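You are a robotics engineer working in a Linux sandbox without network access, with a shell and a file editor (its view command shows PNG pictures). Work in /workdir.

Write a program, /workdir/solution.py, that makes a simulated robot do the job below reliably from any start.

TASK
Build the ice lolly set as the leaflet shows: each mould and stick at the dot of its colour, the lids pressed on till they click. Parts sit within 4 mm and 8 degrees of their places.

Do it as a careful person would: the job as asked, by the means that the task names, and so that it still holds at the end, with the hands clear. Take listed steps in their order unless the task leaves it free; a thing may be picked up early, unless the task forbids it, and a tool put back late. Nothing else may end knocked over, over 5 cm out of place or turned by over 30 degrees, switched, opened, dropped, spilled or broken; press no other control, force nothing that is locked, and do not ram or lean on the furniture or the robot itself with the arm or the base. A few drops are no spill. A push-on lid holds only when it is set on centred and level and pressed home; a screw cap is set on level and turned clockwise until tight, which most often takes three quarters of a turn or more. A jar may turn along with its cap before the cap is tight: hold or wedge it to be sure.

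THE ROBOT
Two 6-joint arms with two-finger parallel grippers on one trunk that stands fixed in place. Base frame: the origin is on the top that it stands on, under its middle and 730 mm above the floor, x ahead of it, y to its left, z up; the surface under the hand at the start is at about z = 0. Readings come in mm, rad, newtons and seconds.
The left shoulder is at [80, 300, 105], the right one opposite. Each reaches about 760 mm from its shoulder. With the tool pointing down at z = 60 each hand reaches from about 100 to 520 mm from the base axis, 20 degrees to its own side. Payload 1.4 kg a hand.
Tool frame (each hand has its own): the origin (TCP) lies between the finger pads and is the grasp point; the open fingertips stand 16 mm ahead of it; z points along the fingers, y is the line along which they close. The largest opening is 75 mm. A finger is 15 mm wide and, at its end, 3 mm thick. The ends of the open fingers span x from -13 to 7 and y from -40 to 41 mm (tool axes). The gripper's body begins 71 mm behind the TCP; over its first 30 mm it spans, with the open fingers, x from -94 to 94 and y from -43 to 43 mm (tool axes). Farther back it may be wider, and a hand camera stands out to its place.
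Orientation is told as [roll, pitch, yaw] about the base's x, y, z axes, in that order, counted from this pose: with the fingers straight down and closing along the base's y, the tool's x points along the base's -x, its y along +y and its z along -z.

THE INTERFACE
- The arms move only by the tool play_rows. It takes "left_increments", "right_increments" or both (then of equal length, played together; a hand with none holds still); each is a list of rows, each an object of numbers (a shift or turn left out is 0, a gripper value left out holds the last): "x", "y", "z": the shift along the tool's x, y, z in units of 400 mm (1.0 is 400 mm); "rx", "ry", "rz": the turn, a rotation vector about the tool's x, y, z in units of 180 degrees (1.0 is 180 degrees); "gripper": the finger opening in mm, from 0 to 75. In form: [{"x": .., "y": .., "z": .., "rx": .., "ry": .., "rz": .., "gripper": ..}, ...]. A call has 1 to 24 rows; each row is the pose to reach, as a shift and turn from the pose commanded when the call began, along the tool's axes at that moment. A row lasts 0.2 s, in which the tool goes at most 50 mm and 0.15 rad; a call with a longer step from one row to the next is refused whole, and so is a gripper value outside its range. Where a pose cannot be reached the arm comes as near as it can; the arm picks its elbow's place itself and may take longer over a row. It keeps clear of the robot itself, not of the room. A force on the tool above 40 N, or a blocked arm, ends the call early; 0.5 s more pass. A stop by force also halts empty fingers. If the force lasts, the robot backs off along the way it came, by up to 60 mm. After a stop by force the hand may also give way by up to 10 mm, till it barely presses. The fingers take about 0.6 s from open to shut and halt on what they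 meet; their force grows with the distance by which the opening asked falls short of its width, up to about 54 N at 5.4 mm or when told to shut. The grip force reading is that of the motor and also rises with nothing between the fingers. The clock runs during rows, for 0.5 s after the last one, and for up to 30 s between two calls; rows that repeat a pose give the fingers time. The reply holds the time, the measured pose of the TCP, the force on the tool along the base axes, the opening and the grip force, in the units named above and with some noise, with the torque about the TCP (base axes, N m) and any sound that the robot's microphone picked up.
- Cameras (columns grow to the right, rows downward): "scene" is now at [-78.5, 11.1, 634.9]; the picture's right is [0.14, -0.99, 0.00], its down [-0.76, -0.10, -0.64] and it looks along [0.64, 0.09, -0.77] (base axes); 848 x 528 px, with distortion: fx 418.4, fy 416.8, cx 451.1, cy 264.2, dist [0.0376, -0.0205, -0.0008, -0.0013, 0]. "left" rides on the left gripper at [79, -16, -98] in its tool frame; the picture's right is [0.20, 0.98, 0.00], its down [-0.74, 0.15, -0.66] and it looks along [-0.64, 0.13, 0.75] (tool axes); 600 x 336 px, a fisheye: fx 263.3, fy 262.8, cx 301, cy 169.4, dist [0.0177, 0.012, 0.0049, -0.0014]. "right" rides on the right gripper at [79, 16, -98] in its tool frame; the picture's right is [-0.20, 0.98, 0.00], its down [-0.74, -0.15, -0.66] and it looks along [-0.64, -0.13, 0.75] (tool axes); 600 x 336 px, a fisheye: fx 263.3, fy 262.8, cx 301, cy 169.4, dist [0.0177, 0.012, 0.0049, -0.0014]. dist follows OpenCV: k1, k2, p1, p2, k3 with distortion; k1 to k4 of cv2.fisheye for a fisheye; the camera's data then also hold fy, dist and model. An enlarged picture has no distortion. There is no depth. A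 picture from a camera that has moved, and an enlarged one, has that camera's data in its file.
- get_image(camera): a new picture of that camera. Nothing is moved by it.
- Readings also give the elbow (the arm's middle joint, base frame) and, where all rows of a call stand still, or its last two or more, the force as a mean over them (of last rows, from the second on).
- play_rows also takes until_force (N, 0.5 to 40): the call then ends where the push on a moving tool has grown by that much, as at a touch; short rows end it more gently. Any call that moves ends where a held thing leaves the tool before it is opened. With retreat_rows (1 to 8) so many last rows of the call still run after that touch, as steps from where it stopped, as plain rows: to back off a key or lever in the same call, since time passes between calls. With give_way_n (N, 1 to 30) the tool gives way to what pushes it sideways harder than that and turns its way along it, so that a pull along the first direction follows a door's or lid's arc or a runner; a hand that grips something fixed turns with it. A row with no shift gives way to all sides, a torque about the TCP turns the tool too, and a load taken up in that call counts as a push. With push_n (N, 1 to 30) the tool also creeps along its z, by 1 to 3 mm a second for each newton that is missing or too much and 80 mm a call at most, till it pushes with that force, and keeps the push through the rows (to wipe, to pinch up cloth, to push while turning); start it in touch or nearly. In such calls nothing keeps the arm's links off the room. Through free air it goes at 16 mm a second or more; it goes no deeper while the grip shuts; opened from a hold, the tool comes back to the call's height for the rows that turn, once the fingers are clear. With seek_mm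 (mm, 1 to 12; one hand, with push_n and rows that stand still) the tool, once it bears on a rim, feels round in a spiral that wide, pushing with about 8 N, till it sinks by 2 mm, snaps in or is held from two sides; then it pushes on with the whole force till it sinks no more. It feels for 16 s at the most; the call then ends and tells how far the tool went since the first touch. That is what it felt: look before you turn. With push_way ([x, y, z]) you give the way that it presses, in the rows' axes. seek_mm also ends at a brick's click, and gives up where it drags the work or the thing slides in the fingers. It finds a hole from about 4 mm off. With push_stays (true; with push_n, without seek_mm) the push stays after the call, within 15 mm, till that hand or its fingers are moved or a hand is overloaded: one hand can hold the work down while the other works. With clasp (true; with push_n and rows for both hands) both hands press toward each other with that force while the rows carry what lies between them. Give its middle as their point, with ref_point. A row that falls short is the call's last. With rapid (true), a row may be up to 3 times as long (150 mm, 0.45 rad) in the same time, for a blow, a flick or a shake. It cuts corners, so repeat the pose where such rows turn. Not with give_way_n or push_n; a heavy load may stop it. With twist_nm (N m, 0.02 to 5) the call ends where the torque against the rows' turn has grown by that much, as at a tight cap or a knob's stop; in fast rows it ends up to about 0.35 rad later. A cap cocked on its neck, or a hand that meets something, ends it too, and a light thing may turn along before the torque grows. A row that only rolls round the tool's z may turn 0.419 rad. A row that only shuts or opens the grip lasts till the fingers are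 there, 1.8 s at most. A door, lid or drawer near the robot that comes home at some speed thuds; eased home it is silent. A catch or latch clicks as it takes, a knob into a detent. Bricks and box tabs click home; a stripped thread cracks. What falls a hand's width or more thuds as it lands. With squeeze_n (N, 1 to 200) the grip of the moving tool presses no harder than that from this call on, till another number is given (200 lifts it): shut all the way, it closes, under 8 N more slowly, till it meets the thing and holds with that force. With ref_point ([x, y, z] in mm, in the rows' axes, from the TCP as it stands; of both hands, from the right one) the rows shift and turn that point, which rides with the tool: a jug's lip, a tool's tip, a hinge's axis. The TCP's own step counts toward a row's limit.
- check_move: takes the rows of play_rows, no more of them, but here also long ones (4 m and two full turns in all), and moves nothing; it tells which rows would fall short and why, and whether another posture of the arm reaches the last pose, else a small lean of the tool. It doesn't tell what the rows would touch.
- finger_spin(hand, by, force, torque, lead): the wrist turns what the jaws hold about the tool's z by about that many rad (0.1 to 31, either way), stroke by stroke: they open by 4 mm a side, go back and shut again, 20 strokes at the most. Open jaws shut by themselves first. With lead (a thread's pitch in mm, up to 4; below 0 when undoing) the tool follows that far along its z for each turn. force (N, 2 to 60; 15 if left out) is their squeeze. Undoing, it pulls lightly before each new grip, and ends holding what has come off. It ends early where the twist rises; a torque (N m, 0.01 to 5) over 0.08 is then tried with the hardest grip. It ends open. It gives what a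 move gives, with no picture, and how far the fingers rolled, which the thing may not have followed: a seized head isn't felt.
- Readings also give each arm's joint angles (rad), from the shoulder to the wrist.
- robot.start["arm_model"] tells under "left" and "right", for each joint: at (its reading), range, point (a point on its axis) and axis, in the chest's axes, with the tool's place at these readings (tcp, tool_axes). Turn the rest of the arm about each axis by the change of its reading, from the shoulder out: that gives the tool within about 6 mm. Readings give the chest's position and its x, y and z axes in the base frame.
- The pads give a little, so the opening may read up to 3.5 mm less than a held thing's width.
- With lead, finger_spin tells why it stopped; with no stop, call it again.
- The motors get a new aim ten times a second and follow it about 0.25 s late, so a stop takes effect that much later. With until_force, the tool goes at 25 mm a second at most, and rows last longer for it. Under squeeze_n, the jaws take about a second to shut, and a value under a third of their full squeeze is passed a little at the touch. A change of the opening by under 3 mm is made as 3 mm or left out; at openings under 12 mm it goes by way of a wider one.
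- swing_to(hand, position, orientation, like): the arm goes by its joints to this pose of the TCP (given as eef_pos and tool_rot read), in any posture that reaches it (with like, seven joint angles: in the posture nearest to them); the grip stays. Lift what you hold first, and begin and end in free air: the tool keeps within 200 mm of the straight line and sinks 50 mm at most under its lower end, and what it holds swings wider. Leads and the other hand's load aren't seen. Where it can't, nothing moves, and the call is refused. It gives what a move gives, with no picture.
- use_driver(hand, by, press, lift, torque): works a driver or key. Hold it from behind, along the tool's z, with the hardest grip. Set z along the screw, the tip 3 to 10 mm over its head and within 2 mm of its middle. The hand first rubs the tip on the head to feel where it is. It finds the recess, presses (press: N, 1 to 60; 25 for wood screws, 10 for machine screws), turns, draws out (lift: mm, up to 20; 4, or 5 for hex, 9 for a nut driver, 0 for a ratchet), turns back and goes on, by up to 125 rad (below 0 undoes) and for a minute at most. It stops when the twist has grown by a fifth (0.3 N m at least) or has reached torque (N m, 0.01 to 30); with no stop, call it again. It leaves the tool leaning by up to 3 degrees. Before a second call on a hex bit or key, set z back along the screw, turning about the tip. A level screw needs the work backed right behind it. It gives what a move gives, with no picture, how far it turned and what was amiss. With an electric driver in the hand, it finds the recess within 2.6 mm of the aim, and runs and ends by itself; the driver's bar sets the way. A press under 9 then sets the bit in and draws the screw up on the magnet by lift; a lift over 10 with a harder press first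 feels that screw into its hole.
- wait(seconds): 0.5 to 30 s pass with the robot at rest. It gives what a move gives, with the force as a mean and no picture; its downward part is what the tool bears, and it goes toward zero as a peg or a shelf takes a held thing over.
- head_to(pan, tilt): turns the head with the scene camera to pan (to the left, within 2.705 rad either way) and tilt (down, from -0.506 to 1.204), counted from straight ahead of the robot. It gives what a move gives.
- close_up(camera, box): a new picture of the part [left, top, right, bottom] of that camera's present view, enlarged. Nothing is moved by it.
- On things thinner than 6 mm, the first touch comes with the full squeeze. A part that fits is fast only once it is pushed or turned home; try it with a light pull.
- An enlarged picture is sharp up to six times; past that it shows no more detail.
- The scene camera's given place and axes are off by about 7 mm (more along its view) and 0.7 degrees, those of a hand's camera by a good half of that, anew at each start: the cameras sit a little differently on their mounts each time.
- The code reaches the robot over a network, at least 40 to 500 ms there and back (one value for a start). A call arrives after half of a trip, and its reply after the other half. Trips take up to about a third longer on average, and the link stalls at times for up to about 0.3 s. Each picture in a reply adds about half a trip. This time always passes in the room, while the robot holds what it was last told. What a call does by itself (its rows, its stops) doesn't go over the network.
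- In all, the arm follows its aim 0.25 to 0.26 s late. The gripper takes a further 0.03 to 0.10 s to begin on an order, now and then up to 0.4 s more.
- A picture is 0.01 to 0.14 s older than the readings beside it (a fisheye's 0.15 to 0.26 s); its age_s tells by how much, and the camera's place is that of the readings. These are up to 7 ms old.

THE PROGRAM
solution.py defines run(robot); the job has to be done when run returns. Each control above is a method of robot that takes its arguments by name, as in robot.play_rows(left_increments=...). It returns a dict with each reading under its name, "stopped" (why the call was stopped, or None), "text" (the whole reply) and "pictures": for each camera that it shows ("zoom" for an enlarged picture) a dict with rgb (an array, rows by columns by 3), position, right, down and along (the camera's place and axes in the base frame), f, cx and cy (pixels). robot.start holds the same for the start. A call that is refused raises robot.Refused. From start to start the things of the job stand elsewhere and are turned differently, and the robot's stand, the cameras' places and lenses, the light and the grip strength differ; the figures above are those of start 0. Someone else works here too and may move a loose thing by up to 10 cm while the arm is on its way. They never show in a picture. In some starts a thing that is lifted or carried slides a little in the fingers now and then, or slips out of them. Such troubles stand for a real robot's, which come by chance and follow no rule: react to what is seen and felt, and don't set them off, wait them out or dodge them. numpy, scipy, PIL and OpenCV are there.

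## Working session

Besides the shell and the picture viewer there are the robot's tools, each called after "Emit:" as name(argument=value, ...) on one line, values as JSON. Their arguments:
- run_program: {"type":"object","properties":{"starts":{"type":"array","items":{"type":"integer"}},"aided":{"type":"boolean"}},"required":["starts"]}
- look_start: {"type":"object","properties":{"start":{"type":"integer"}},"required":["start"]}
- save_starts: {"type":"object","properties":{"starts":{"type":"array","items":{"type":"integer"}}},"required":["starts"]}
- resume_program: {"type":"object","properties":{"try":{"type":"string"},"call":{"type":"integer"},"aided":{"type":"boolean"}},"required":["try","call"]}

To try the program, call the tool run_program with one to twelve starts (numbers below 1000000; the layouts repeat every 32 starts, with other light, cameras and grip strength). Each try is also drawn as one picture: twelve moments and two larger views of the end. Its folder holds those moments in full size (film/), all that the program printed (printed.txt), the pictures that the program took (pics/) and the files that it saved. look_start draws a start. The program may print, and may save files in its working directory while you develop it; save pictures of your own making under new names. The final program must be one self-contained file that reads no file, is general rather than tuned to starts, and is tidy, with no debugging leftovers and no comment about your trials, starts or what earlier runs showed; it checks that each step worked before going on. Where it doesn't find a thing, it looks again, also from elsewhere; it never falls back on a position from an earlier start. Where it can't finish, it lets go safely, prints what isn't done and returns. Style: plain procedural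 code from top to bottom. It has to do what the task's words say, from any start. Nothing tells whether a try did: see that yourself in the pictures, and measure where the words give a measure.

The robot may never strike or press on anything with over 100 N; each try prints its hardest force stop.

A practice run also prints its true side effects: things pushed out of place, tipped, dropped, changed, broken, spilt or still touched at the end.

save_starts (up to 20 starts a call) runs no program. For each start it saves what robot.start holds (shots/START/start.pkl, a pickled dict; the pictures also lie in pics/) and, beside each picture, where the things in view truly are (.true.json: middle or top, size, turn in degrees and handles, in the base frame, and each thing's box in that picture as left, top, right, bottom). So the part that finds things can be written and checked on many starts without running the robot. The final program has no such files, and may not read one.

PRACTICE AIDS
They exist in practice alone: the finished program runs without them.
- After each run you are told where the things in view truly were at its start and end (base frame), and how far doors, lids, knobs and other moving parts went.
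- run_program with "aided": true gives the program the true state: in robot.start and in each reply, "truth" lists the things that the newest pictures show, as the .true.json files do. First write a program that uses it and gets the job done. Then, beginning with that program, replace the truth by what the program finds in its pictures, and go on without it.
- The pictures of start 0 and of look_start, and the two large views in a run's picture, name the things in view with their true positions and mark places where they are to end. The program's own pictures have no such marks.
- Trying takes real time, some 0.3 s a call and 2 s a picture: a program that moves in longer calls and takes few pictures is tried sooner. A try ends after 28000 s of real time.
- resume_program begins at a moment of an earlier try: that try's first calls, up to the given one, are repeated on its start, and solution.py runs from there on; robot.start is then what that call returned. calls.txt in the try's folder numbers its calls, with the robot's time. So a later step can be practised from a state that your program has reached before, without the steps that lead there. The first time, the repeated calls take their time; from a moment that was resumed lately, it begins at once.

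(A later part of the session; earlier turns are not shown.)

Emit:
run_program(starts=[3], aided=true)

```text
start 3: the program crashed; ended at 1 s after 2 calls; force stops 0; side effects: none; picture: runs/004_start3/film.png
truly, at the start (base frame, mm): lolly stand base middle [373.0, -4.0, 13.0], turned -93.0 degrees; end frame middle [371.0, -357.0, 43.0], turned -18.0 degrees; end frame middle [433.0, -377.0, 43.0], turned -18.0 degrees; mould deck middle [372.0, -256.0, 24.0], turned -18.0 degrees; lolly mould middle [390.0, 368.0, 47.0], turned 0.0 degrees; lolly stick middle [443.0, 294.0, 58.0], turned 0.0 degrees; lolly mould middle [593.0, 366.0, 38.0], turned -46.0 degrees; lolly stick middle [337.0, 294.0, 58.0], turned 0.0 degrees; lolly mould middle [355.0, 467.0, 38.0], turned -18.0 degrees; lolly stick middle [499.0, 294.0, 58.0], turned 0.0 degrees; lolly mould middle [444.0, 368.0, 47.0], turned 0.0 degrees; lolly stick middle [391.0, 294.0, 58.0], turned 0.0 degrees; lolly mould middle [289.0, 431.0, 38.0], turned -36.0 degrees; lolly stick middle [283.0, 294.0, 58.0], turned 0.0 degrees; lolly filler middle [653.0, -282.0, 32.0], turned -179.0 degrees; drip lid middle [336.0, 216.0, 17.0], turned 0.0 degrees
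truly, at the end (base frame, mm): lolly stand base middle [373.0, -4.0, 13.0], turned -93.0 degrees; end frame middle [371.0, -357.0, 43.0], turned -18.0 degrees; end frame middle [433.0, -377.0, 43.0], turned -18.0 degrees; mould deck middle [372.0, -256.0, 24.0], turned -18.0 degrees; lolly mould middle [390.0, 368.0, 47.0], turned 0.0 degrees; lolly stick middle [443.0, 294.0, 58.0], turned 0.0 degrees; lolly mould middle [593.0, 366.0, 38.0], turned -46.0 degrees; lolly stick middle [337.0, 294.0, 58.0], turned 0.0 degrees; lolly mould middle [355.0, 467.0, 38.0], turned -18.0 degrees; lolly stick middle [499.0, 294.0, 58.0], turned 0.0 degrees; lolly mould middle [444.0, 368.0, 47.0], turned 0.0 degrees; lolly stick middle [391.0, 294.0, 58.0], turned 0.0 degrees; lolly mould middle [289.0, 431.0, 38.0], turned -36.0 degrees; lolly stick middle [283.0, 294.0, 58.0], turned 0.0 degrees; lolly filler middle [653.0, -282.0, 32.0], turned -179.0 degrees; drip lid middle [336.0, 216.0, 17.0], turned 0.0 degrees
 'yaw': -18.0, 'tilt': 0, 'foot_top_z': [9.0, 77.0]}, {'name': 'mould deck', 'centre': [372.0, -256.0, 24.0], 'size': [286.0, 56.0, 6.0], 'yaw': -18.0, 'tilt': 0, 'foot_top_z': [21.0, 27.0]}, {'name': 'lolly mould', 'centre': [390.0, 368.0, 47.0], 'size': [22.0, 40.0, 75.0], 'yaw': 0.0, 'tilt': 0, 'foot_top_z': [9.0, 84.0]}, {'name': 'lolly stick', 'centre': [443.0, 294.0, 58.0], 'size': [10.0, 24.0, 98.0], 'yaw': 0.0, 'tilt': 1, 'foot_top_z': [9.0, 107.0]}, {'name': 'lolly mould', 'centre': [593.0, 366.0, 38.0], 'size': [22.0, 40.0, 75.0], 'yaw': -46.0, 'tilt': 0, 'foot_top_z': [0.0, 75.0]}, {'name': 'lolly stick', 'centre': [337.0, 294.0, 58.0], 'size': [10.0, 24.0, 98.0], 'yaw': 0.0, 'tilt': 1, 'foot_top_z': [9.0, 107.0]}, {'name': 'lolly mould', 'centre': [355.0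, 467.0, 38.0], 'size': [22.0, 40.0, 75.0], 'yaw': -18.0, 'tilt': 0, 'foot_top_z': [0.0, 75.0]}, {'name': 'lolly stick', 'centre': [499.0, 294.0, 58.0], 'size': [10.0, 24.0, 98.0], 'yaw': 0.0, 'tilt': 1, 'foot_top_z': [9.0, 107.0]}, {'name': 'lolly mould', 'centre': [444.0, 368.0, 47.0], 'size': [22.0, 40.0, 75.0], 'yaw': 0.0, 'tilt': 0, 'foot_top_z': [9.0, 84.0]}, {'name': 'lolly stick', 'centre': [391.0, 294.0, 58.0], 'size': [10.0, 24.0, 98.0], 'yaw': 0.0, 'tilt': 1, 'foot_top_z': [9.0, 107.0]}, {'name': 'lolly mould', 'centre': [289.0, 431.0, 38.0], 'size': [22.0, 40.0, 75.0], 'yaw': -36.0, 'tilt': 0, 'foot_top_z': [0.0, 75.0]}, {'name': 'lolly stick', 'centre': [283.0, 294.0, 58.0], 'size': [10.0, 24.0, 98.0], 'yaw': 0.0, 'tilt': 1, 'foot_top_z': [9.0, 107.0]}, {'name': 'lolly filler', 'centre': [653.0, -282.0, 32.0], 'size': [38.0, 38.0, 64.0], 'yaw': -179.0, 'tilt': 0, 'foot_top_z': [0.0, 64.0]}, {'name': 'drip lid', 'centre': [336.0, 216.0, 17.0], 'size': [28.0, 48.0, 15.0], 'yaw': 0.0, 'tilt': 0, 'foot_top_z': [9.0, 24.0]}]
3.05 times; it has an f, cx and cy of its own
{'position': array([-85.9,   3.7, 624.9]), 'right': array([ 0.0498, -0.9988,  0.    ]), 'down': array([-0.84  , -0.0419, -0.541 ]), 'along': array([ 0.5403,  0.0269, -0.841 ]), 'f': 1148.9, 'cx': 336.2, 'cy': 752.3, 'age_s': 0.121, 'rgb': (527, 848, 3)}
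Traceback (most recent call last):
  File "solution.py", line 11, in run
    print(r['t'], r['pictures']['zoom']['rgb'].shape)
          ~^^^^^
KeyError: 't'
```

Emit:
run_program(starts=[3])

```text
start 3: the program ran to its end; ended at 3 s after 10 calls; force stops 0; side effects: none; picture: runs/005_start3/film.png
truly, at the start (base frame, mm): lolly stand base middle [373.0, -4.0, 13.0], turned -93.0 degrees; end frame middle [371.0, -357.0, 43.0], turned -18.0 degrees; end frame middle [433.0, -377.0, 43.0], turned -18.0 degrees; mould deck middle [372.0, -256.0, 24.0], turned -18.0 degrees; lolly mould middle [390.0, 368.0, 47.0], turned 0.0 degrees; lolly stick middle [443.0, 294.0, 58.0], turned 0.0 degrees; lolly mould middle [593.0, 366.0, 38.0], turned -46.0 degrees; lolly stick middle [337.0, 294.0, 58.0], turned 0.0 degrees; lolly mould middle [355.0, 467.0, 38.0], turned -18.0 degrees; lolly stick middle [499.0, 294.0, 58.0], turned 0.0 degrees; lolly mould middle [444.0, 368.0, 47.0], turned 0.0 degrees; lolly stick middle [391.0, 294.0, 58.0], turned 0.0 degrees; lolly mould middle [289.0, 431.0, 38.0], turned -36.0 degrees; lolly stick middle [283.0, 294.0, 58.0], turned 0.0 degrees; lolly filler middle [653.0, -282.0, 32.0], turned -179.0 degrees; drip lid middle [336.0, 216.0, 17.0], turned 0.0 degrees
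truly, at the end (base frame, mm): lolly stand base middle [373.0, -4.0, 13.0], turned -93.0 degrees; end frame middle [371.0, -357.0, 43.0], turned -18.0 degrees; end frame middle [433.0, -377.0, 43.0], turned -18.0 degrees; mould deck middle [372.0, -256.0, 24.0], turned -18.0 degrees; lolly mould middle [390.0, 368.0, 47.0], turned 0.0 degrees; lolly stick middle [443.0, 294.0, 58.0], turned 0.0 degrees; lolly mould middle [593.0, 366.0, 38.0], turned -46.0 degrees; lolly stick middle [337.0, 294.0, 58.0], turned 0.0 degrees; lolly mould middle [355.0, 467.0, 38.0], turned -18.0 degrees; lolly stick middle [499.0, 294.0, 58.0], turned 0.0 degrees; lolly mould middle [444.0, 368.0, 47.0], turned 0.0 degrees; lolly stick middle [391.0, 294.0, 58.0], turned 0.0 degrees; lolly mould middle [289.0, 431.0, 38.0], turned -36.0 degrees; lolly stick middle [283.0, 294.0, 58.0], turned 0.0 degrees; lolly filler middle [653.0, -282.0, 32.0], turned -179.0 degrees; drip lid middle [336.0, 216.0, 17.0], turned 0.0 degrees
dict_keys(['stopped', 'text', '3.05 times; it has an f, cx and cy of its own', 'pictures'])
7.65 times; it has an f, cx and cy of its own (527, 848, 3)
7.44 times; it has an f, cx and cy of its own (527, 848, 3)
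7.60 times; it has an f, cx and cy of its own (527, 848, 3)
7.42 times; it has an f, cx and cy of its own (527, 848, 3)
7.56 times; it has an f, cx and cy of its own (527, 848, 3)
7.41 times; it has an f, cx and cy of its own (527, 848, 3)
5.31 times; it has an f, cx and cy of its own (527, 848, 3)
3.39 times; it has an f, cx and cy of its own (527, 848, 3)
3.63 times; it has an f, cx and cy of its own (527, 848, 3)
```

```bash
cd /workdir; ls runs/005_start3/pics; python3 -c "
import cv2,numpy as np,glob
fs=sorted(glob.glob('runs/005_start3/pics/*zoom*.png'))
ims=[cv2.imread(f) for f in fs]
cv2.imwrite('tmp/a.png',np.vstack([np.hstack(ims[i:i+2]) for i in range(1,7,2)]))
cv2.imwrite('tmp/b.png',np.vstack([np.hstack([ims[0],ims[7]]),np.hstack([ims[8],ims[9]])]))
"
```

```text
000_left.json
000_left.png
000_right.json
000_right.png
000_scene.json
000_scene.png
001_zoom.json
001_zoom.png
002_zoom.json
002_zoom.png
003_zoom.json
003_zoom.png
004_zoom.json
004_zoom.png
005_zoom.json
005_zoom.png
006_zoom.json
006_zoom.png
007_zoom.json
007_zoom.png
008_zoom.json
008_zoom.png
009_zoom.json
009_zoom.png
010_zoom.json
010_zoom.png
```

View /workdir/tmp/a.png

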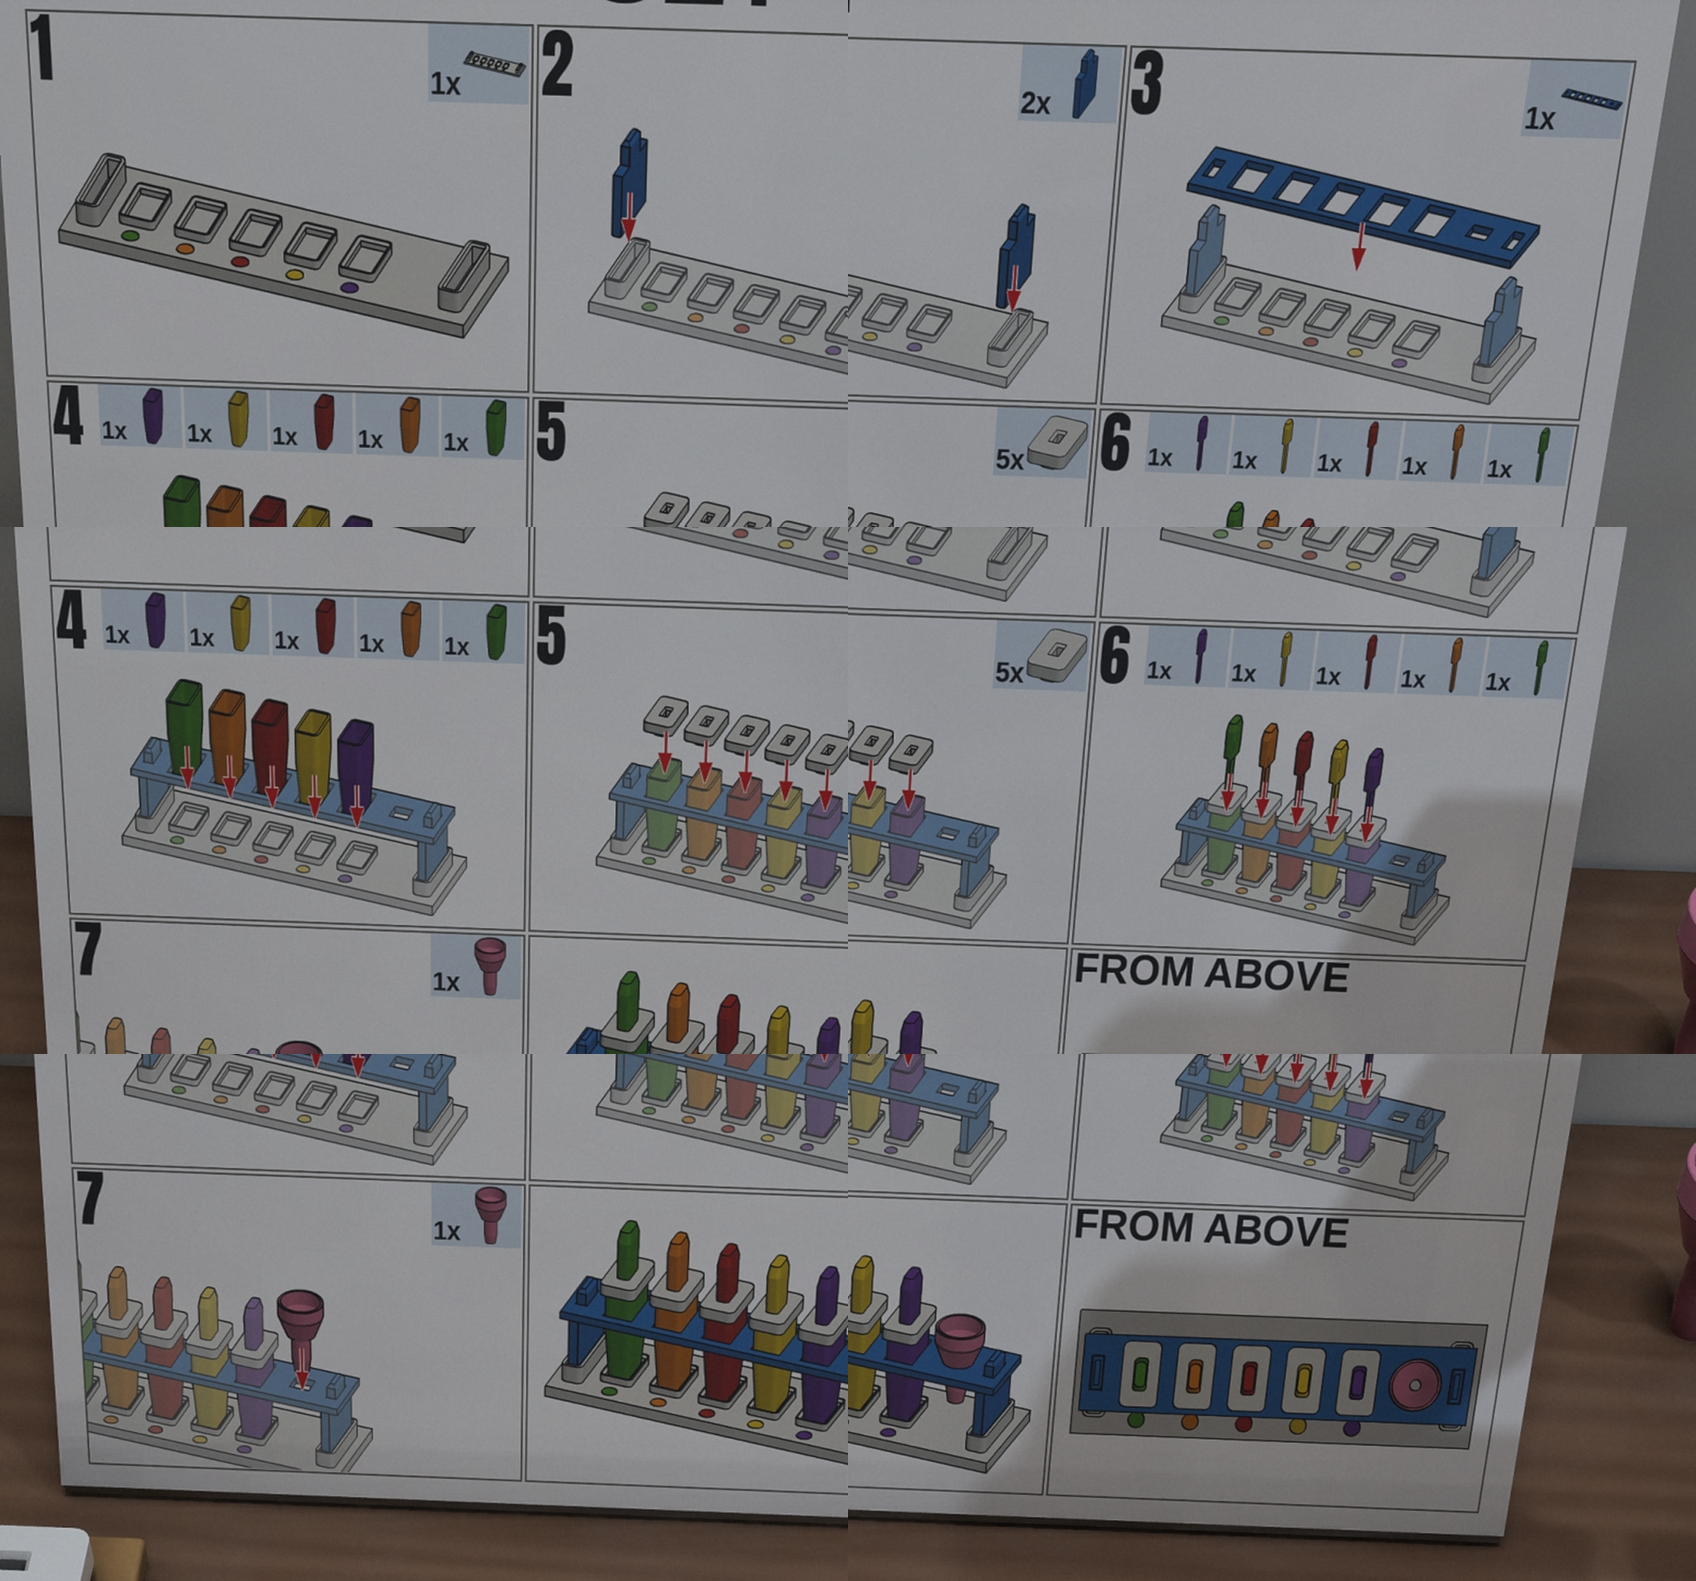

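View /workdir/tmp/b.png

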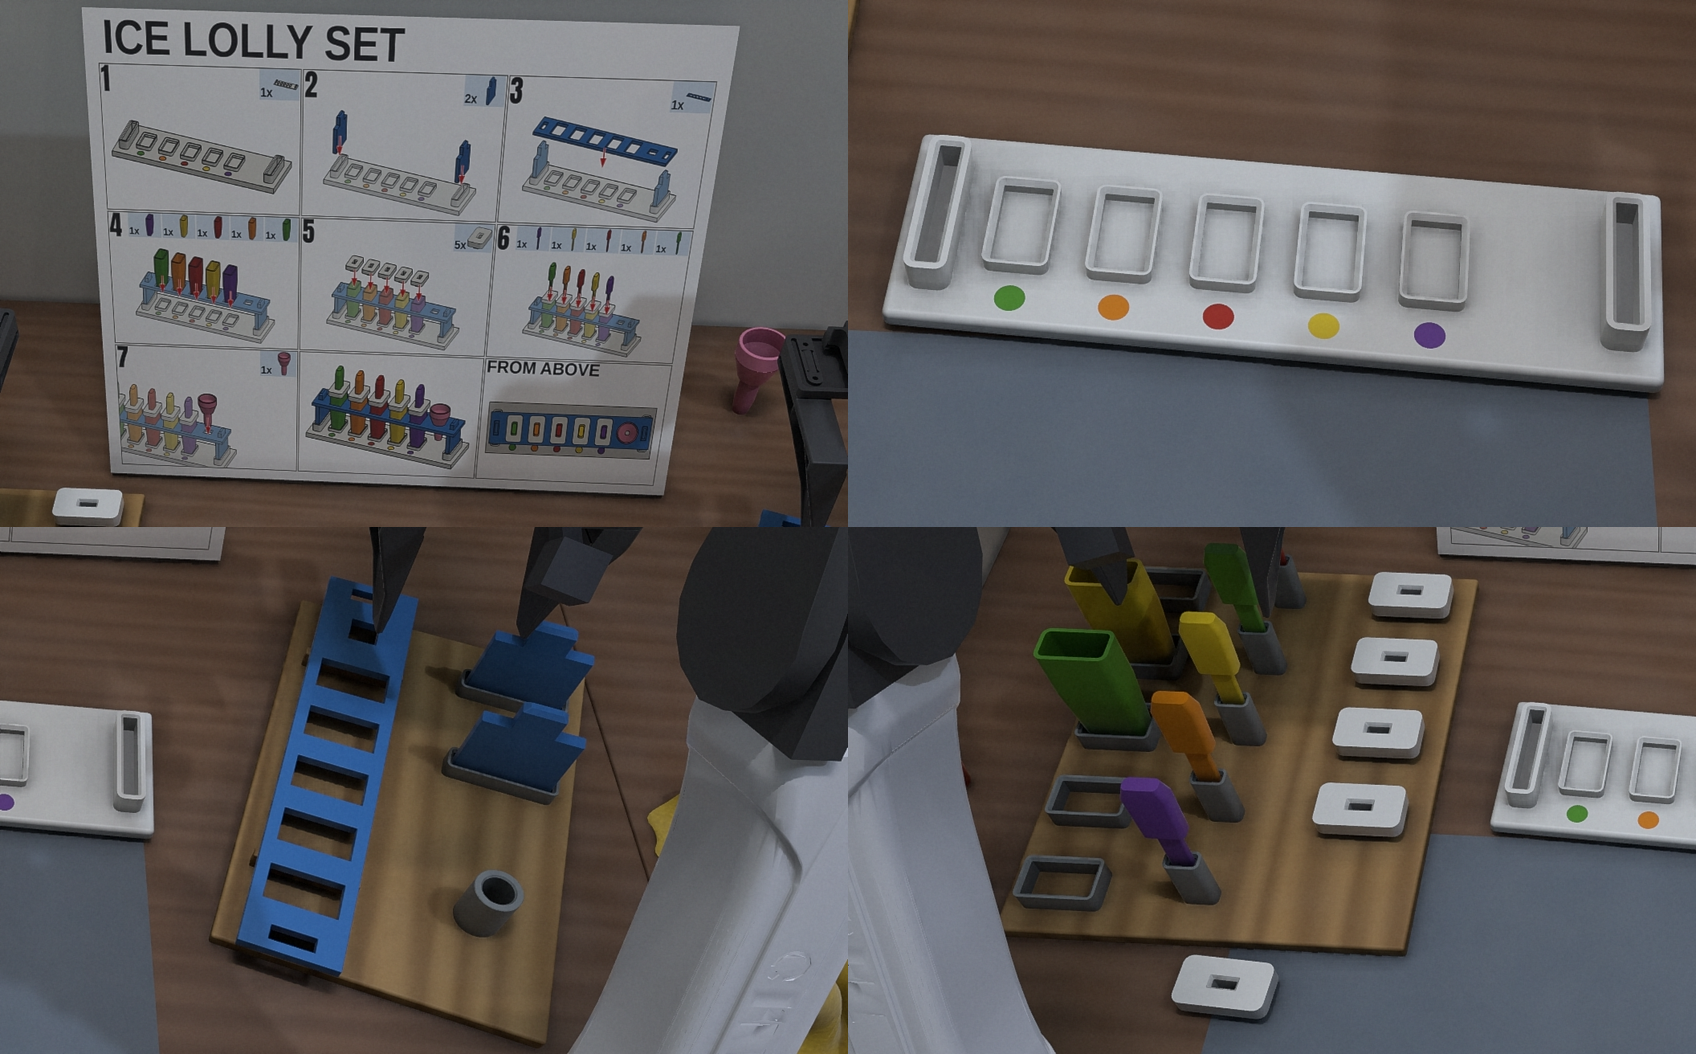

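```bash
cd /workdir; mkdir -p dev; cat > dev/kin0.py <<'EOF'
import pickle, numpy as np
from scipy.spatial.transform import Rotation as Rot
np.set_printoptions(precision=4,suppress=True,linewidth=160)
for s in [0,1,5,17]:
  d=pickle.load(open(f'/workdir/shots/{s}/start.pkl','rb'))
  for h in ['left','right']:
    m=d['arm_model'][h]
    at=np.array(m['at']);P=np.array(m['point']);A=np.array(m['axis'])
    q=np.array([0,0,0,np.pi/2,np.pi/2,np.pi/2,0])
    T=np.eye(4);pts=[];axs=[]
    for i in range(7):
        pts.append(T[:3,:3]@P[i]+T[:3,3]);axs.append(T[:3,:3]@A[i])
        R=Rot.from_rotvec(A[i]*(q[i]-at[i])).as_matrix()
        M=np.eye(4);M[:3,:3]=R;M[:3,3]=P[i]-R@P[i]
        T=T@M
    tcp=T[:3,:3]@m['tcp']+T[:3,3]
    if s==0: print(np.array(pts).round(1));print(np.array(axs).round(3))
    print(s,h,tcp.round(2),(T[:3,:3]@np.array(m['tool_axes']).T).round(3).tolist(), d['chest position'], d[h+'_eef_pos'], d['head pan, tilt'], d['pictures']['scene']['position'],d['pictures']['scene']['f'],d['pictures'][h]['f'])
EOF
python3 dev/kin0.py
cat > solution.py <<'EOF'
import numpy as np, time, os
def run(robot):
    print(os.getcwd(), os.listdir('.'), os.cpu_count())
    def T(name, **k):
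        t=time.time()
        r=getattr(robot,name)(**k)
        print('>>',name, 'real %.2f'%(time.time()-t), list(r['pictures'].keys()))
        print(r['text'])
        return r
    T('play_rows', left_increments=[{'z':-0.02*i} for i in range(1,4)])
    T('play_rows', right_increments=[{'z':-0.02*i,'gripper':20} for i in range(1,4)])
    T('wait', seconds=5)
    T('get_image', camera='left')
    T('get_image', camera='scene')
    T('close_up', camera='left', box=[200,100,400,212])
    T('check_move', left_increments=[{'z':-0.2*i} for i in range(1,4)])
    T('head_to', pan=0.0, tilt=0.9)
    T('swing_to', hand='right', position=[350,-200,200], orientation=[0,-0.5,0.5])
EOF
```

```text
[[ 60.  300.  -40.9]
 [ 80.  300.    0. ]
 [ 80.  300.    0. ]
 [ 80.  300.  264.1]
 [325.  300.  324. ]
 [364.5 299.9 250. ]
 [325.  299.9 214.7]]
[[ 0.  0. -1.]
 [ 0.  1.  0.]
 [ 0.  0.  0.]
 [ 0.  1. -0.]
 [ 0.  1. -0.]
 [ 1. -0. -0.]
 [ 0. -0.  1.]]
0 left [280.96 300.03  83.75] [[-1.0, 0.0, -0.0], [0.0, 1.0, 0.0], [0.0, 0.0, -1.0]] [-0.0, 0.1, 104.9] [397.4, 294.8, 132.8] [0.136, 0.873] [-78.5  11.1 634.9] 418.4 263.3
[[  60.  -300.   -40.9]
 [  80.  -300.     0. ]
 [  80.  -300.     0. ]
 [  80.  -300.   264. ]
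 [ 325.  -299.9  324. ]
 [ 364.5 -300.   250. ]
 [ 325.  -300.1  214.8]]
[[ 0.  0.  1.]
 [ 0.  1.  0.]
 [ 0.  0.  0.]
 [ 0.  1. -0.]
 [ 0.  1. -0.]
 [-1.  0.  0.]
 [-0. -0. -1.]]
0 right [ 281.01 -299.99   83.8 ] [[-1.0, -0.0, -0.0], [-0.0, 1.0, -0.0], [0.0, -0.0, -1.0]] [-0.0, 0.1, 104.9] [398.3, -294.8, 120.7] [0.136, 0.873] [-78.5  11.1 634.9] 418.4 263.3
1 left [280.94 300.01  83.75] [[-1.0, -0.0, -0.0], [-0.0, 1.0, 0.0], [0.0, 0.0, -1.0]] [0.2, 0.1, 104.9] [389.8, 219.7, 113.4] [-0.01, 1.073] [-91.2  -0.7 619.6] 360.9 263.3
1 right [ 281.03 -299.96   83.75] [[-1.0, -0.0, 0.0], [-0.0, 1.0, 0.0], [-0.0, -0.0, -1.0]] [0.2, 0.1, 104.9] [395.3, -294.6, 123.4] [-0.01, 1.073] [-91.2  -0.7 619.6] 360.9 263.3
5 left [280.97 300.03  83.68] [[-1.0, -0.0, 0.0], [-0.0, 1.0, -0.0], [0.0, -0.0, -1.0]] [0.0, 0.2, 104.9] [397.7, 294.8, 129.0] [-0.03, 0.853] [-76.7  -2.5 636.4] 363.4 263.3
5 right [ 280.92 -300.05   83.68] [[-1.0, 0.0, -0.0], [0.0, 1.0, 0.0], [0.0, 0.0, -1.0]] [0.0, 0.2, 104.9] [391.9, -294.7, 127.1] [-0.03, 0.853] [-76.7  -2.5 636.4] 363.4 263.3
17 left [281.   299.96  83.69] [[-1.0, -0.0, -0.0], [-0.0, 1.0, -0.0], [-0.0, -0.0, -1.0]] [0.0, 0.1, 105.0] [391.9, 295.0, 129.6] [0.264, 0.915] [-83.   20.8 631.6] 411.8 263.3
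17 right [ 281.   -300.01   83.69] [[-1.0, 0.0, -0.0], [0.0, 1.0, -0.0], [-0.0, -0.0, -1.0]] [0.0, 0.1, 105.0] [397.8, -294.8, 127.1] [0.264, 0.915] [-83.   20.8 631.6] 411.8 263.3
```

Emit:
run_program(starts=[3])

```text
start 3: the program ran to its end; ended at 12 s after 9 calls; force stops 0; side effects: none; picture: runs/006_start3/film.png
truly, at the start (base frame, mm): lolly stand base middle [373.0, -4.0, 13.0], turned -93.0 degrees; end frame middle [371.0, -357.0, 43.0], turned -18.0 degrees; end frame middle [433.0, -377.0, 43.0], turned -18.0 degrees; mould deck middle [372.0, -256.0, 24.0], turned -18.0 degrees; lolly mould middle [390.0, 368.0, 47.0], turned 0.0 degrees; lolly stick middle [443.0, 294.0, 58.0], turned 0.0 degrees; lolly mould middle [593.0, 366.0, 38.0], turned -46.0 degrees; lolly stick middle [337.0, 294.0, 58.0], turned 0.0 degrees; lolly mould middle [355.0, 467.0, 38.0], turned -18.0 degrees; lolly stick middle [499.0, 294.0, 58.0], turned 0.0 degrees; lolly mould middle [444.0, 368.0, 47.0], turned 0.0 degrees; lolly stick middle [391.0, 294.0, 58.0], turned 0.0 degrees; lolly mould middle [289.0, 431.0, 38.0], turned -36.0 degrees; lolly stick middle [283.0, 294.0, 58.0], turned 0.0 degrees; lolly filler middle [653.0, -282.0, 32.0], turned -179.0 degrees; drip lid middle [336.0, 216.0, 17.0], turned 0.0 degrees
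truly, at the end (base frame, mm): lolly stand base middle [373.0, -4.0, 13.0], turned -93.0 degrees; end frame middle [371.0, -357.0, 43.0], turned -18.0 degrees; end frame middle [433.0, -377.0, 43.0], turned -18.0 degrees; mould deck middle [372.0, -256.0, 24.0], turned -18.0 degrees; lolly mould middle [390.0, 368.0, 47.0], turned 0.0 degrees; lolly stick middle [443.0, 294.0, 58.0], turned 0.0 degrees; lolly mould middle [593.0, 366.0, 38.0], turned -46.0 degrees; lolly stick middle [337.0, 294.0, 58.0], turned 0.0 degrees; lolly mould middle [355.0, 467.0, 38.0], turned -18.0 degrees; lolly stick middle [499.0, 294.0, 58.0], turned 0.0 degrees; lolly mould middle [444.0, 368.0, 47.0], turned 0.0 degrees; lolly stick middle [391.0, 294.0, 58.0], turned 0.0 degrees; lolly mould middle [289.0, 431.0, 38.0], turned -36.0 degrees; lolly stick middle [283.0, 294.0, 58.0], turned 0.0 degrees; lolly filler middle [653.0, -282.0, 32.0], turned -179.0 degrees; drip lid middle [336.0, 216.0, 17.0], turned 0.0 degrees
[-2.6, -0.4, -1.3]
left_mean force: [-3.61, -0.13, -1.67]
left_moment: [0.03, -0.04, 0.02]
left_opening: 75.1
left_grip_force: 0.0
left_joint angles: [0.009, 0.445, 0.0, 1.175, 1.517, 1.56, 0.012]
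left_elbow: [193.1, 299.2, 342.9]
right_eef_pos: [397.4, -294.1, 151.0]
right_tool_rot: [0.014, -0.004, -0.002]
right_force: [-3.3, 0.2, -1.6]
right_mean force: [-3.66, 0.05, -1.89]
right_moment: [0.02, -0.05, -0.01]
right_opening: 20.1
right_grip_force: 0.1
right_joint angles: [0.009, 0.44, 0.0, 1.182, 1.515, 1.557, 0.01]
right_elbow: [193.0, -299.1, 344.0]
chest position: [-0.0, -0.0, 104.8]
chest axes: [[1.0, 0.0, 0.0], [0.0, 1.0, 0.0], [0.0, 0.0, 1.0]]
head pan, tilt: [0.051, 0.998]
>> get_image real 0.87 ['left']
taken
>> get_image real 0.77 ['scene']
taken
>> close_up real 0.59 ['zoom']
2.80 times; it has an f, cx and cy of its own
>> check_move real 0.21 []
left hand would fall short: row 1, 2, 3 (row 1: joint 4 at its end (1 is at the shoulder); short by 78.0 mm and 0.0 rad; no clear posture reaches the last pose from here)
>> head_to real 0.41 []
t: 10.7
left_eef_pos: [398.4, 294.8, 151.0]
left_tool_rot: [-0.011, -0.005, 0.004]
left_force: [-3.4, 0.3, -2.0]
left_moment: [-0.01, -0.01, 0.01]
left_opening: 75.1
left_grip_force: 0.0
left_joint angles: [0.009, 0.445, 0.0, 1.175, 1.517, 1.56, 0.012]
left_elbow: [193.9, 298.9, 342.9]
right_eef_pos: [397.5, -294.1, 151.0]
right_tool_rot: [0.014, -0.006, -0.002]
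right_force: [-3.0, 0.4, -1.6]
right_moment: [0.01, -0.03, 0.0]
right_opening: 20.1
right_grip_force: 0.0
right_joint angles: [0.009, 0.442, 0.0, 1.18, 1.517, 1.557, 0.01]
right_elbow: [193.0, -299.1, 344.0]
chest position: [-0.0, -0.0, 104.8]
chest axes: [[1.0, 0.0, 0.0], [0.0, 1.0, 0.0], [0.0, 0.0, 1.0]]
head pan, tilt: [0.002, 0.902]
>> swing_to real 0.48 []
t: 12.0
left_eef_pos: [398.4, 294.8, 151.0]
left_tool_rot: [-0.011, -0.005, 0.004]
left_force: [-2.2, -0.4, -1.4]
left_moment: [-0.03, -0.03, 0.0]
left_opening: 75.1
left_grip_force: 0.0
left_joint angles: [0.009, 0.445, 0.0, 1.175, 1.517, 1.56, 0.012]
left_elbow: [193.9, 298.9, 342.9]
right_eef_pos: [350.5, -200.9, 201.3]
right_tool_rot: [-0.003, -0.498, 0.491]
right_force: [2.2, 0.6, 2.0]
right_moment: [0.01, 0.07, -0.02]
right_opening: 20.1
right_grip_force: 0.0
right_joint angles: [0.305, -0.119, 0.0, 1.663, 1.107, 1.487, -0.162]
right_elbow: [49.1, -303.1, 366.9]
chest position: [-0.0, -0.0, 104.8]
chest axes: [[1.0, 0.0, 0.0], [0.0, 1.0, 0.0], [0.0, 0.0, 1.0]]
head pan, tilt: [0.002, 0.902]
```

```bash
cd /workdir; head -70 runs/006_start3/printed.txt | cut -c1-220; cat runs/006_start3/calls.txt | cut -c1-200; ls runs/006_start3/pics runs/006_start3/film
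```

```text
/workdir/runs/006_start3 ['.link', 'solution.py', 'printed.txt', 'pics'] 2
>> play_rows real 0.41 []
t: 1.2
left_eef_pos: [397.9, 295.0, 150.8]
left_tool_rot: [-0.011, -0.004, 0.004]
left_force: [-5.9, 0.6, -3.0]
left_moment: [-0.02, -0.08, 0.0]
left_opening: 75.1
left_grip_force: 0.0
left_joint angles: [0.009, 0.443, 0.0, 1.176, 1.517, 1.56, 0.012]
left_elbow: [193.1, 299.2, 342.9]
right_eef_pos: [397.7, -294.3, 125.8]
right_tool_rot: [0.014, 0.009, -0.002]
right_force: [-0.9, 0.3, 0.8]
right_moment: [0.04, -0.01, 0.02]
right_opening: 75.1
right_grip_force: 0.1
right_joint angles: [0.009, 0.44, 0.0, 1.286, 1.424, 1.557, 0.01]
right_elbow: [191.9, -299.0, 344.0]
left joints allow a turn about the tool's z of: [2.094, -2.094]
chest position: [-0.0, -0.0, 104.8]
chest axes: [[1.0, 0.0, 0.0], [0.0, 1.0, 0.0], [0.0, 0.0, 1.0]]
head pan, tilt: [0.051, 0.998]
>> play_rows real 0.41 []
t: 2.5
left_eef_pos: [398.1, 294.8, 150.9]
left_tool_rot: [-0.011, -0.005, 0.004]
left_force: [-4.1, 0.8, -2.0]
left_moment: [-0.02, -0.07, 0.0]
left_opening: 75.1
left_grip_force: 0.1
left_joint angles: [0.009, 0.443, 0.0, 1.176, 1.517, 1.56, 0.012]
left_elbow: [193.1, 299.2, 342.9]
right_eef_pos: [397.0, -294.0, 150.9]
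right_tool_rot: [0.014, -0.002, -0.002]
right_force: [-5.4, -0.6, -3.2]
right_moment: [0.01, -0.05, 0.0]
right_opening: 20.1
right_grip_force: 0.1
right_joint angles: [0.009, 0.44, 0.0, 1.182, 1.517, 1.557, 0.01]
right_elbow: [191.9, -299.0, 344.0]
right joints allow a turn about the tool's z of: [2.094, -2.094]
chest position: [-0.0, -0.0, 104.8]
chest axes: [[1.0, 0.0, 0.0], [0.0, 1.0, 0.0], [0.0, 0.0, 1.0]]
head pan, tilt: [0.051, 0.998]
>> wait real 1.31 []
t: 8.2
left_eef_pos: [398.3, 294.8, 151.0]
left_tool_rot: [-0.011, -0.005, 0.004]
left_force: [-2.6, -0.4, -1.3]
left_mean force: [-3.61, -0.13, -1.67]
left_moment: [0.03, -0.04, 0.02]
left_opening: 75.1
left_grip_force: 0.0
left_joint angles: [0.009, 0.445, 0.0, 1.175, 1.517, 1.56, 0.012]
left_elbow: [193.1, 299.2, 342.9]
right_eef_pos: [397.4, -294.1, 151.0]
right_tool_rot: [0.014, -0.004, -0.002]
right_force: [-3.3, 0.2, -1.6]
right_mean force: [-3.66, 0.05, -1.89]
right_moment: [0.02, -0.05, -0.01]
right_opening: 20.1
right_grip_force: 0.1
right_joint angles: [0.009, 0.44, 0.0, 1.182, 1.515, 1.557, 0.01]
right_elbow: [193.0, -299.1, 344.0]
chest position: [-0.0, -0.0, 104.8]
chest axes: [[1.0, 0.0, 0.0], [0.0, 1.0, 0.0], [0.0, 0.0, 1.0]]
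head pan, tilt: [0.051, 0.998]
>> get_image real 0.87 ['left']
taken
1 1.2 s play_rows
2 2.5 s play_rows
3 8.2 s wait
4 8.5 s get_image
5 8.8 s get_image
6 9.2 s close_up
7 9.4 s check_move
8 10.7 s head_to
9 12.0 s swing_to
runs/006_start3/film:
00_0s.png
01_0s.png
02_8s.png
03_8s.png
04_8s.png
05_8s.png
06_9s.png
07_9s.png
08_9s.png
09_9s.png
10_12s.png
11_12s.png

runs/006_start3/pics:
000_left.json
000_left.png
000_right.json
000_right.png
000_scene.json
000_scene.png
005_left.json
005_left.png
006_scene.json
006_scene.png
007_zoom.json
007_zoom.png
```

```bash
cd /workdir; cat > dev/base.py <<'EOF'
import numpy as np, time, pickle, cv2
from scipy.spatial.transform import Rotation as Rot
np.set_printoptions(precision=2,suppress=True,linewidth=170)
DOWN=np.diag([-1.,1,-1])
def rv(v): return Rot.from_rotvec(v).as_matrix()
def rx(a): return rv([a,0,0])
def ry(a): return rv([0,a,0])
def rz(a): return rv([0,0,a])
def logr(R): return Rot.from_matrix(R).as_rotvec()
def pose(R=np.eye(3),p=(0,0,0)):
    T=np.eye(4);T[:3,:3]=R;T[:3,3]=p;return T
inv=np.linalg.inv
def read_pose(r,h): return pose(Rot.from_euler('xyz',r[h+'_tool_rot']).as_matrix()@DOWN,r[h+'_eef_pos'])
SIDE={'left':1,'right':-1}
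# q: yaw(+z), shoulder, elbow, wrist pitch, wrist side(+x), roll(+z)
def from_reading(j,h):
    s=SIDE[h]; return np.array([-s*j[0],j[1],j[3],j[4],s*(j[5]-np.pi/2),s*j[6]])
def frames(q,h):
    T=pose(rz(q[0]),(60,300*SIDE[h],105)); out=[T]
    T=T@pose(ry(q[1]),(20,0,0)); out.append(T)
    T=T@pose(ry(q[2]-np.pi/2),(0,0,264)); out.append(T)
    T=T@pose(ry(q[3]-np.pi/2),(245,0,60)); out.append(T)
    T=T@pose(rx(q[4]),(0,0,-74)); out.append(T)
    T=T@pose(rz(q[5])); out.append(T)
    T=T@pose(DOWN,(-44,0,-166.3)); out.append(T)
    return out
def fk(q,h): return frames(q,h)[-1]
LO=np.array([-2.5,-1.535,0.035,-1.535,-1.535,-2.059]);HI=np.array([2.5,2.059,3.054,1.535,1.535,2.059])
def ik(T,h):
    w=T[:3,3]-166.3*T[:3,2]-44*T[:3,0]-[60,300*SIDE[h],105]
    a=np.arctan2(w[1],w[0]); M=rz(-a)@T[:3,:3]@DOWN
    side=np.arcsin(np.clip(-M[1,2],-1,1)); p=np.arctan2(M[0,2],M[2,2]); roll=np.arctan2(M[1,0],M[1,1])
    r=np.hypot(w[0],w[1])-20+74*np.sin(p); z=w[2]+74*np.cos(p)
    L=np.hypot(245,60); d=np.hypot(r,z); c=(d*d-264**2-L*L)/(2*264*L)
    if abs(c)>1: return None
    b=np.arccos(c); sh=np.arctan2(r,z)-np.arctan2(L*np.sin(b),264+L*np.cos(b))
    el=b+np.arctan2(60,245)
    return np.array([a,sh,el,p+np.pi-sh-el,side,roll])
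def margin(T,h):
    q=ik(T,h)
    return -9 if q is None else min((q-LO).min(),(HI-q).min())
def tool(p,yaw=0,tilt=0):
    """fingers lean toward azimuth yaw by tilt (degrees)"""
    return pose(rz(np.radians(yaw))@ry(-np.radians(tilt))@DOWN,p)
class Rig:
    def __init__(s,robot):
        s.robot=robot; s.r=robot.start; s.cmd={h:read_pose(s.r,h) for h in SIDE}; s.log=[]; s.n=0
    def now(s,h): return read_pose(s.r,h)
    def rows(s,h,Ts,grip=None,**k):
        for i in range(0,len(Ts),24):
            rows=[]
            for T in Ts[i:i+24]:
                D=inv(s.cmd[h])@T; v=logr(D[:3,:3])/np.pi; t=D[:3,3]/400
                row=dict(x=t[0],y=t[1],z=t[2],rx=v[0],ry=v[1],rz=v[2])
                if grip is not None: row['gripper']=grip
                rows.append(row)
            s.r=s.robot.play_rows(**{h+'_increments':rows},**k); s.cmd[h]=T
            if s.r['stopped']:
                s.cmd[h]=s.now(h); break
        return s.r
    def line(s,h,T,step=25,grip=None,hold=0,**k):
        A=s.cmd[h]; v=logr(A[:3,:3].T@T[:3,:3]); n=int(max(1,np.ceil(np.linalg.norm(T[:3,3]-A[:3,3])/step),np.ceil(np.linalg.norm(v)/0.12)))
        return s.rows(h,[pose(A[:3,:3]@rv(v*i/n),A[:3,3]+(T[:3,3]-A[:3,3])*i/n) for i in range(1,n+1)]+[T]*hold,grip,**k)
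    def joint(s,h,T,grip=None):
        a=ik(s.cmd[h],h); b=ik(T,h); assert margin(T,h)>0,(b,)
        for n in range(1,200):
            Ts=[fk(a+(b-a)*i/n,h) for i in range(n+1)]
            if all(np.linalg.norm(A[:3,3]-B[:3,3])<40 and np.linalg.norm(logr(A[:3,:3].T@B[:3,:3]))<0.13 for A,B in zip(Ts,Ts[1:])): break
        return s.rows(h,Ts[1:],grip)
    def keep(s,p,tag,**more):
        s.log.append(dict(tag=tag,pic=p,r={k:v for k,v in s.r.items() if k not in('pictures','text','arm_model')},**more)); return p
    def pic(s,cam,tag=''):
        r=s.robot.get_image(camera=cam); return s.keep(r['pictures'][cam],tag,cam=cam,truth=r.get('truth'))
    def zoom(s,cam,box,tag=''):
        r=s.robot.close_up(camera=cam,box=[int(round(b)) for b in box]); return s.keep(r['pictures']['zoom'],tag,cam=cam,box=box,truth=r.get('truth'))
    def save(s): pickle.dump(s.log,open('log.pkl','wb'))
def project(p,P):
    P=np.asarray(P,float); c=(P-p['position'])@np.array([p['right'],p['down'],p['along']]).T
    x=c[...,0]/c[...,2];y=c[...,1]/c[...,2]
    if p.get('model')=='fisheye':
        r=np.hypot(c[...,0],c[...,1])+1e-9;t=np.arctan2(r,c[...,2]);k=p['dist'];td=t*(1+k[0]*t**2+k[1]*t**4+k[2]*t**6+k[3]*t**8)
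        x=c[...,0]*td/r;y=c[...,1]*td/r
    elif 'dist' in p:
        k=p['dist'];r2=x*x+y*y;g=1+k[0]*r2+k[1]*r2*r2+k[4]*r2**3
        x,y=x*g+2*k[2]*x*y+k[3]*(r2+2*x*x),y*g+k[2]*(r2+2*y*y)+2*k[3]*x*y
    return np.stack([p['f']*x+p['cx'],p.get('fy',p['f'])*y+p['cy']],-1)
def box_at(p,P,times):
    H,W=p['rgb'].shape[:2]; u,v=project(p,P); w=W/times/2;h=H/times/2
    u=np.clip(u,w,W-w);v=np.clip(v,h,H-h)
    return [u-w,v-h,u+w,v+h]
EOF
cat > dev/t1.py <<'EOF'
from base import *
d=pickle.load(open('/workdir/shots/1/start.pkl','rb'))
for h in SIDE:
    q=from_reading(d[h+'_joint angles'],h); print(q, ik(read_pose(d,h),h), (inv(fk(q,h))@read_pose(d,h))[:3,3])
q=from_reading([0.305, -0.119, 0.0, 1.663, 1.107, 1.487, -0.162],'right');T=fk(q,'right');print(T[:3,3],Rot.from_matrix(T[:3,:3]@DOWN).as_euler('xyz'))
# highest reachable z over the base for tilts
for h,p in [('left',(380,90)),('left',(380,-60)),('left',(416,-90)),('right',(380,-130)),('right',(380,0)),('right',(416,140))]:
  for yaw in ([0,-45,-90] if h=='left' else [0,45,90]):
    print(h,p,'yaw',yaw,[ (t,max([z for z in range(0,400,5) if margin(tool((*p,z),yaw,t),h)>0.05] or [-1])) for t in (0,10,20,30,40,50)])
EOF
cd dev; python3 t1.py
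cat > /workdir/dev/mk.sh <<'EOF'
#!/bin/bash
cd /workdir/dev; cat "$@" | grep -v '^from base import' > /workdir/solution.py
EOF
chmod +x mk.sh
cat > e1.py <<'EOF'
def run(robot):
    g=Rig(robot)
    g.r=robot.head_to(pan=0,tilt=0.8)
    sc=g.pic('scene')
    g.joint('left',tool((330,400,260),0,30))
    g.joint('right',tool((350,-250,250),0,30))
    c=np.array(sc['position'])
    # the hand seen square-on: along tool y, along tool x
    for tag,T in [('a',tool((250,60,330),90,90)),('b',tool((250,60,330),90,90)@pose(rz(np.pi/2))),('c',tool((250,60,330),90,90)@pose(rz(-np.pi/2)))]:
        P=np.array([250,30,330.]); v=P-c; v/=np.linalg.norm(v)
        z=np.array([0,1.,0]); z-=v*(z@v); z/=np.linalg.norm(z)
        y={'a':-v,'b':np.cross(v,z),'c':-np.cross(v,z)}[tag]
        T=pose(np.array([np.cross(y,z),y,z]).T,(250,70,330))
        print(tag,ik(T,'right'),margin(T,'right'))
        if margin(T,'right')<0: continue
        g.joint('right',T,grip=40)
        g.zoom('scene',box_at(sc,(T@[0,0,-90,1])[:3],2.2),tag)
    for o in (75,40,10,0):
        g.line('right',g.cmd['right'],grip=o,hold=4)
        g.pic('right',str(o))
    g.zoom('right',[200,80,400,192])
    g.save()
EOF
./mk.sh base.py e1.py
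```

```text
[-0.21  0.43  1.35  1.36 -0.01  0.21] [-0.21  0.43  1.34  1.37 -0.01  0.21] [ 0.01 -0.19 -0.14]
[ 0.01  0.45  1.28  1.44  0.01 -0.01] [ 0.01  0.45  1.28  1.44  0.01 -0.01] [-0.08 -0.02 -0.05]
[ 350.66 -201.31  201.25] [-0.   -0.5   0.49]
left (380, 90) yaw 0 [(0, 120), (10, 165), (20, 215), (30, 260), (40, 305), (50, 350)]
left (380, 90) yaw -45 [(0, 115), (10, 170), (20, 225), (30, 280), (40, 330), (50, 380)]
left (380, 90) yaw -90 [(0, 125), (10, 155), (20, 185), (30, 215), (40, 245), (50, 275)]
left (380, -60) yaw 0 [(0, 5), (10, 70), (20, 125), (30, 175), (40, 220), (50, 265)]
left (380, -60) yaw -45 [(0, -1), (10, 80), (20, 155), (30, 220), (40, 280), (50, 330)]
left (380, -60) yaw -90 [(0, -1), (10, 75), (20, 135), (30, 185), (40, 235), (50, 285)]
left (416, -90) yaw 0 [(0, -1), (10, -1), (20, 50), (30, 115), (40, 170), (50, 220)]
left (416, -90) yaw -45 [(0, -1), (10, -1), (20, 80), (30, 165), (40, 230), (50, 290)]
left (416, -90) yaw -90 [(0, -1), (10, -1), (20, 55), (30, 125), (40, 180), (50, 235)]
right (380, -130) yaw 0 [(0, 130), (10, 180), (20, 225), (30, 270), (40, 320), (50, 365)]
right (380, -130) yaw 45 [(0, 130), (10, 180), (20, 230), (30, 280), (40, 330), (50, 380)]
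right (380, -130) yaw 90 [(0, 140), (10, 165), (20, 185), (30, 205), (40, 230), (50, 250)]
right (380, 0) yaw 0 [(0, 70), (10, 125), (20, 170), (30, 215), (40, 260), (50, 305)]
right (380, 0) yaw 45 [(0, 55), (10, 130), (20, 195), (30, 255), (40, 310), (50, 360)]
right (380, 0) yaw 90 [(0, 75), (10, 125), (20, 165), (30, 210), (40, 250), (50, 295)]
right (416, 140) yaw 0 [(0, -1), (10, -1), (20, -1), (30, 10), (40, 85), (50, 150)]
right (416, 140) yaw 45 [(0, -1), (10, -1), (20, -1), (30, 100), (40, 180), (50, 250)]
right (416, 140) yaw 90 [(0, -1), (10, -1), (20, -1), (30, 50), (40, 130), (50, 195)]
```

Emit:
run_program(starts=[3])

```text
start 3: the program ran to its end; ended at 22 s after 17 calls; force stops 0; side effects: none; picture: runs/007_start3/film.png
truly, at the start (base frame, mm): lolly stand base middle [373.0, -4.0, 13.0], turned -93.0 degrees; end frame middle [371.0, -357.0, 43.0], turned -18.0 degrees; end frame middle [433.0, -377.0, 43.0], turned -18.0 degrees; mould deck middle [372.0, -256.0, 24.0], turned -18.0 degrees; lolly mould middle [390.0, 368.0, 47.0], turned 0.0 degrees; lolly stick middle [443.0, 294.0, 58.0], turned 0.0 degrees; lolly mould middle [593.0, 366.0, 38.0], turned -46.0 degrees; lolly stick middle [337.0, 294.0, 58.0], turned 0.0 degrees; lolly mould middle [355.0, 467.0, 38.0], turned -18.0 degrees; lolly stick middle [499.0, 294.0, 58.0], turned 0.0 degrees; lolly mould middle [444.0, 368.0, 47.0], turned 0.0 degrees; lolly stick middle [391.0, 294.0, 58.0], turned 0.0 degrees; lolly mould middle [289.0, 431.0, 38.0], turned -36.0 degrees; lolly stick middle [283.0, 294.0, 58.0], turned 0.0 degrees; lolly filler middle [653.0, -282.0, 32.0], turned -179.0 degrees; drip lid middle [336.0, 216.0, 17.0], turned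 0.0 degrees
truly, at the end (base frame, mm): lolly stand base middle [373.0, -4.0, 13.0], turned -93.0 degrees; mould deck middle [372.0, -256.0, 24.0], turned -18.0 degrees; lolly mould middle [390.0, 368.0, 47.0], turned 0.0 degrees; lolly stick middle [443.0, 294.0, 58.0], turned 0.0 degrees; lolly mould middle [593.0, 366.0, 38.0], turned -46.0 degrees; lolly stick middle [337.0, 294.0, 58.0], turned 0.0 degrees; lolly mould middle [355.0, 467.0, 38.0], turned -18.0 degrees; lolly stick middle [499.0, 294.0, 58.0], turned 0.0 degrees; lolly mould middle [444.0, 368.0, 47.0], turned 0.0 degrees; lolly stick middle [391.0, 294.0, 58.0], turned 0.0 degrees; lolly mould middle [289.0, 431.0, 38.0], turned -36.0 degrees; lolly stick middle [283.0, 294.0, 58.0], turned 0.0 degrees; drip lid middle [336.0, 216.0, 17.0], turned 0.0 degrees; drip lid middle [390.0, 216.0, 17.0], turned 0.0 degrees; drip lid middle [444.0, 216.0, 17.0], turned 0.0 degrees; drip lid middle [498.0, 216.0, 17.0], turned 0.0 degrees
a [ 0.73 -0.15  2.03 -0.38  0.89 -0.82] 0.646582957010309
b [ 0.73 -0.09  2.23 -0.64  0.88 -2.39] -0.33215675175287407
c [ 0.88 -0.33  2.17 -0.33  0.74  0.76] 0.7970741351939197
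```

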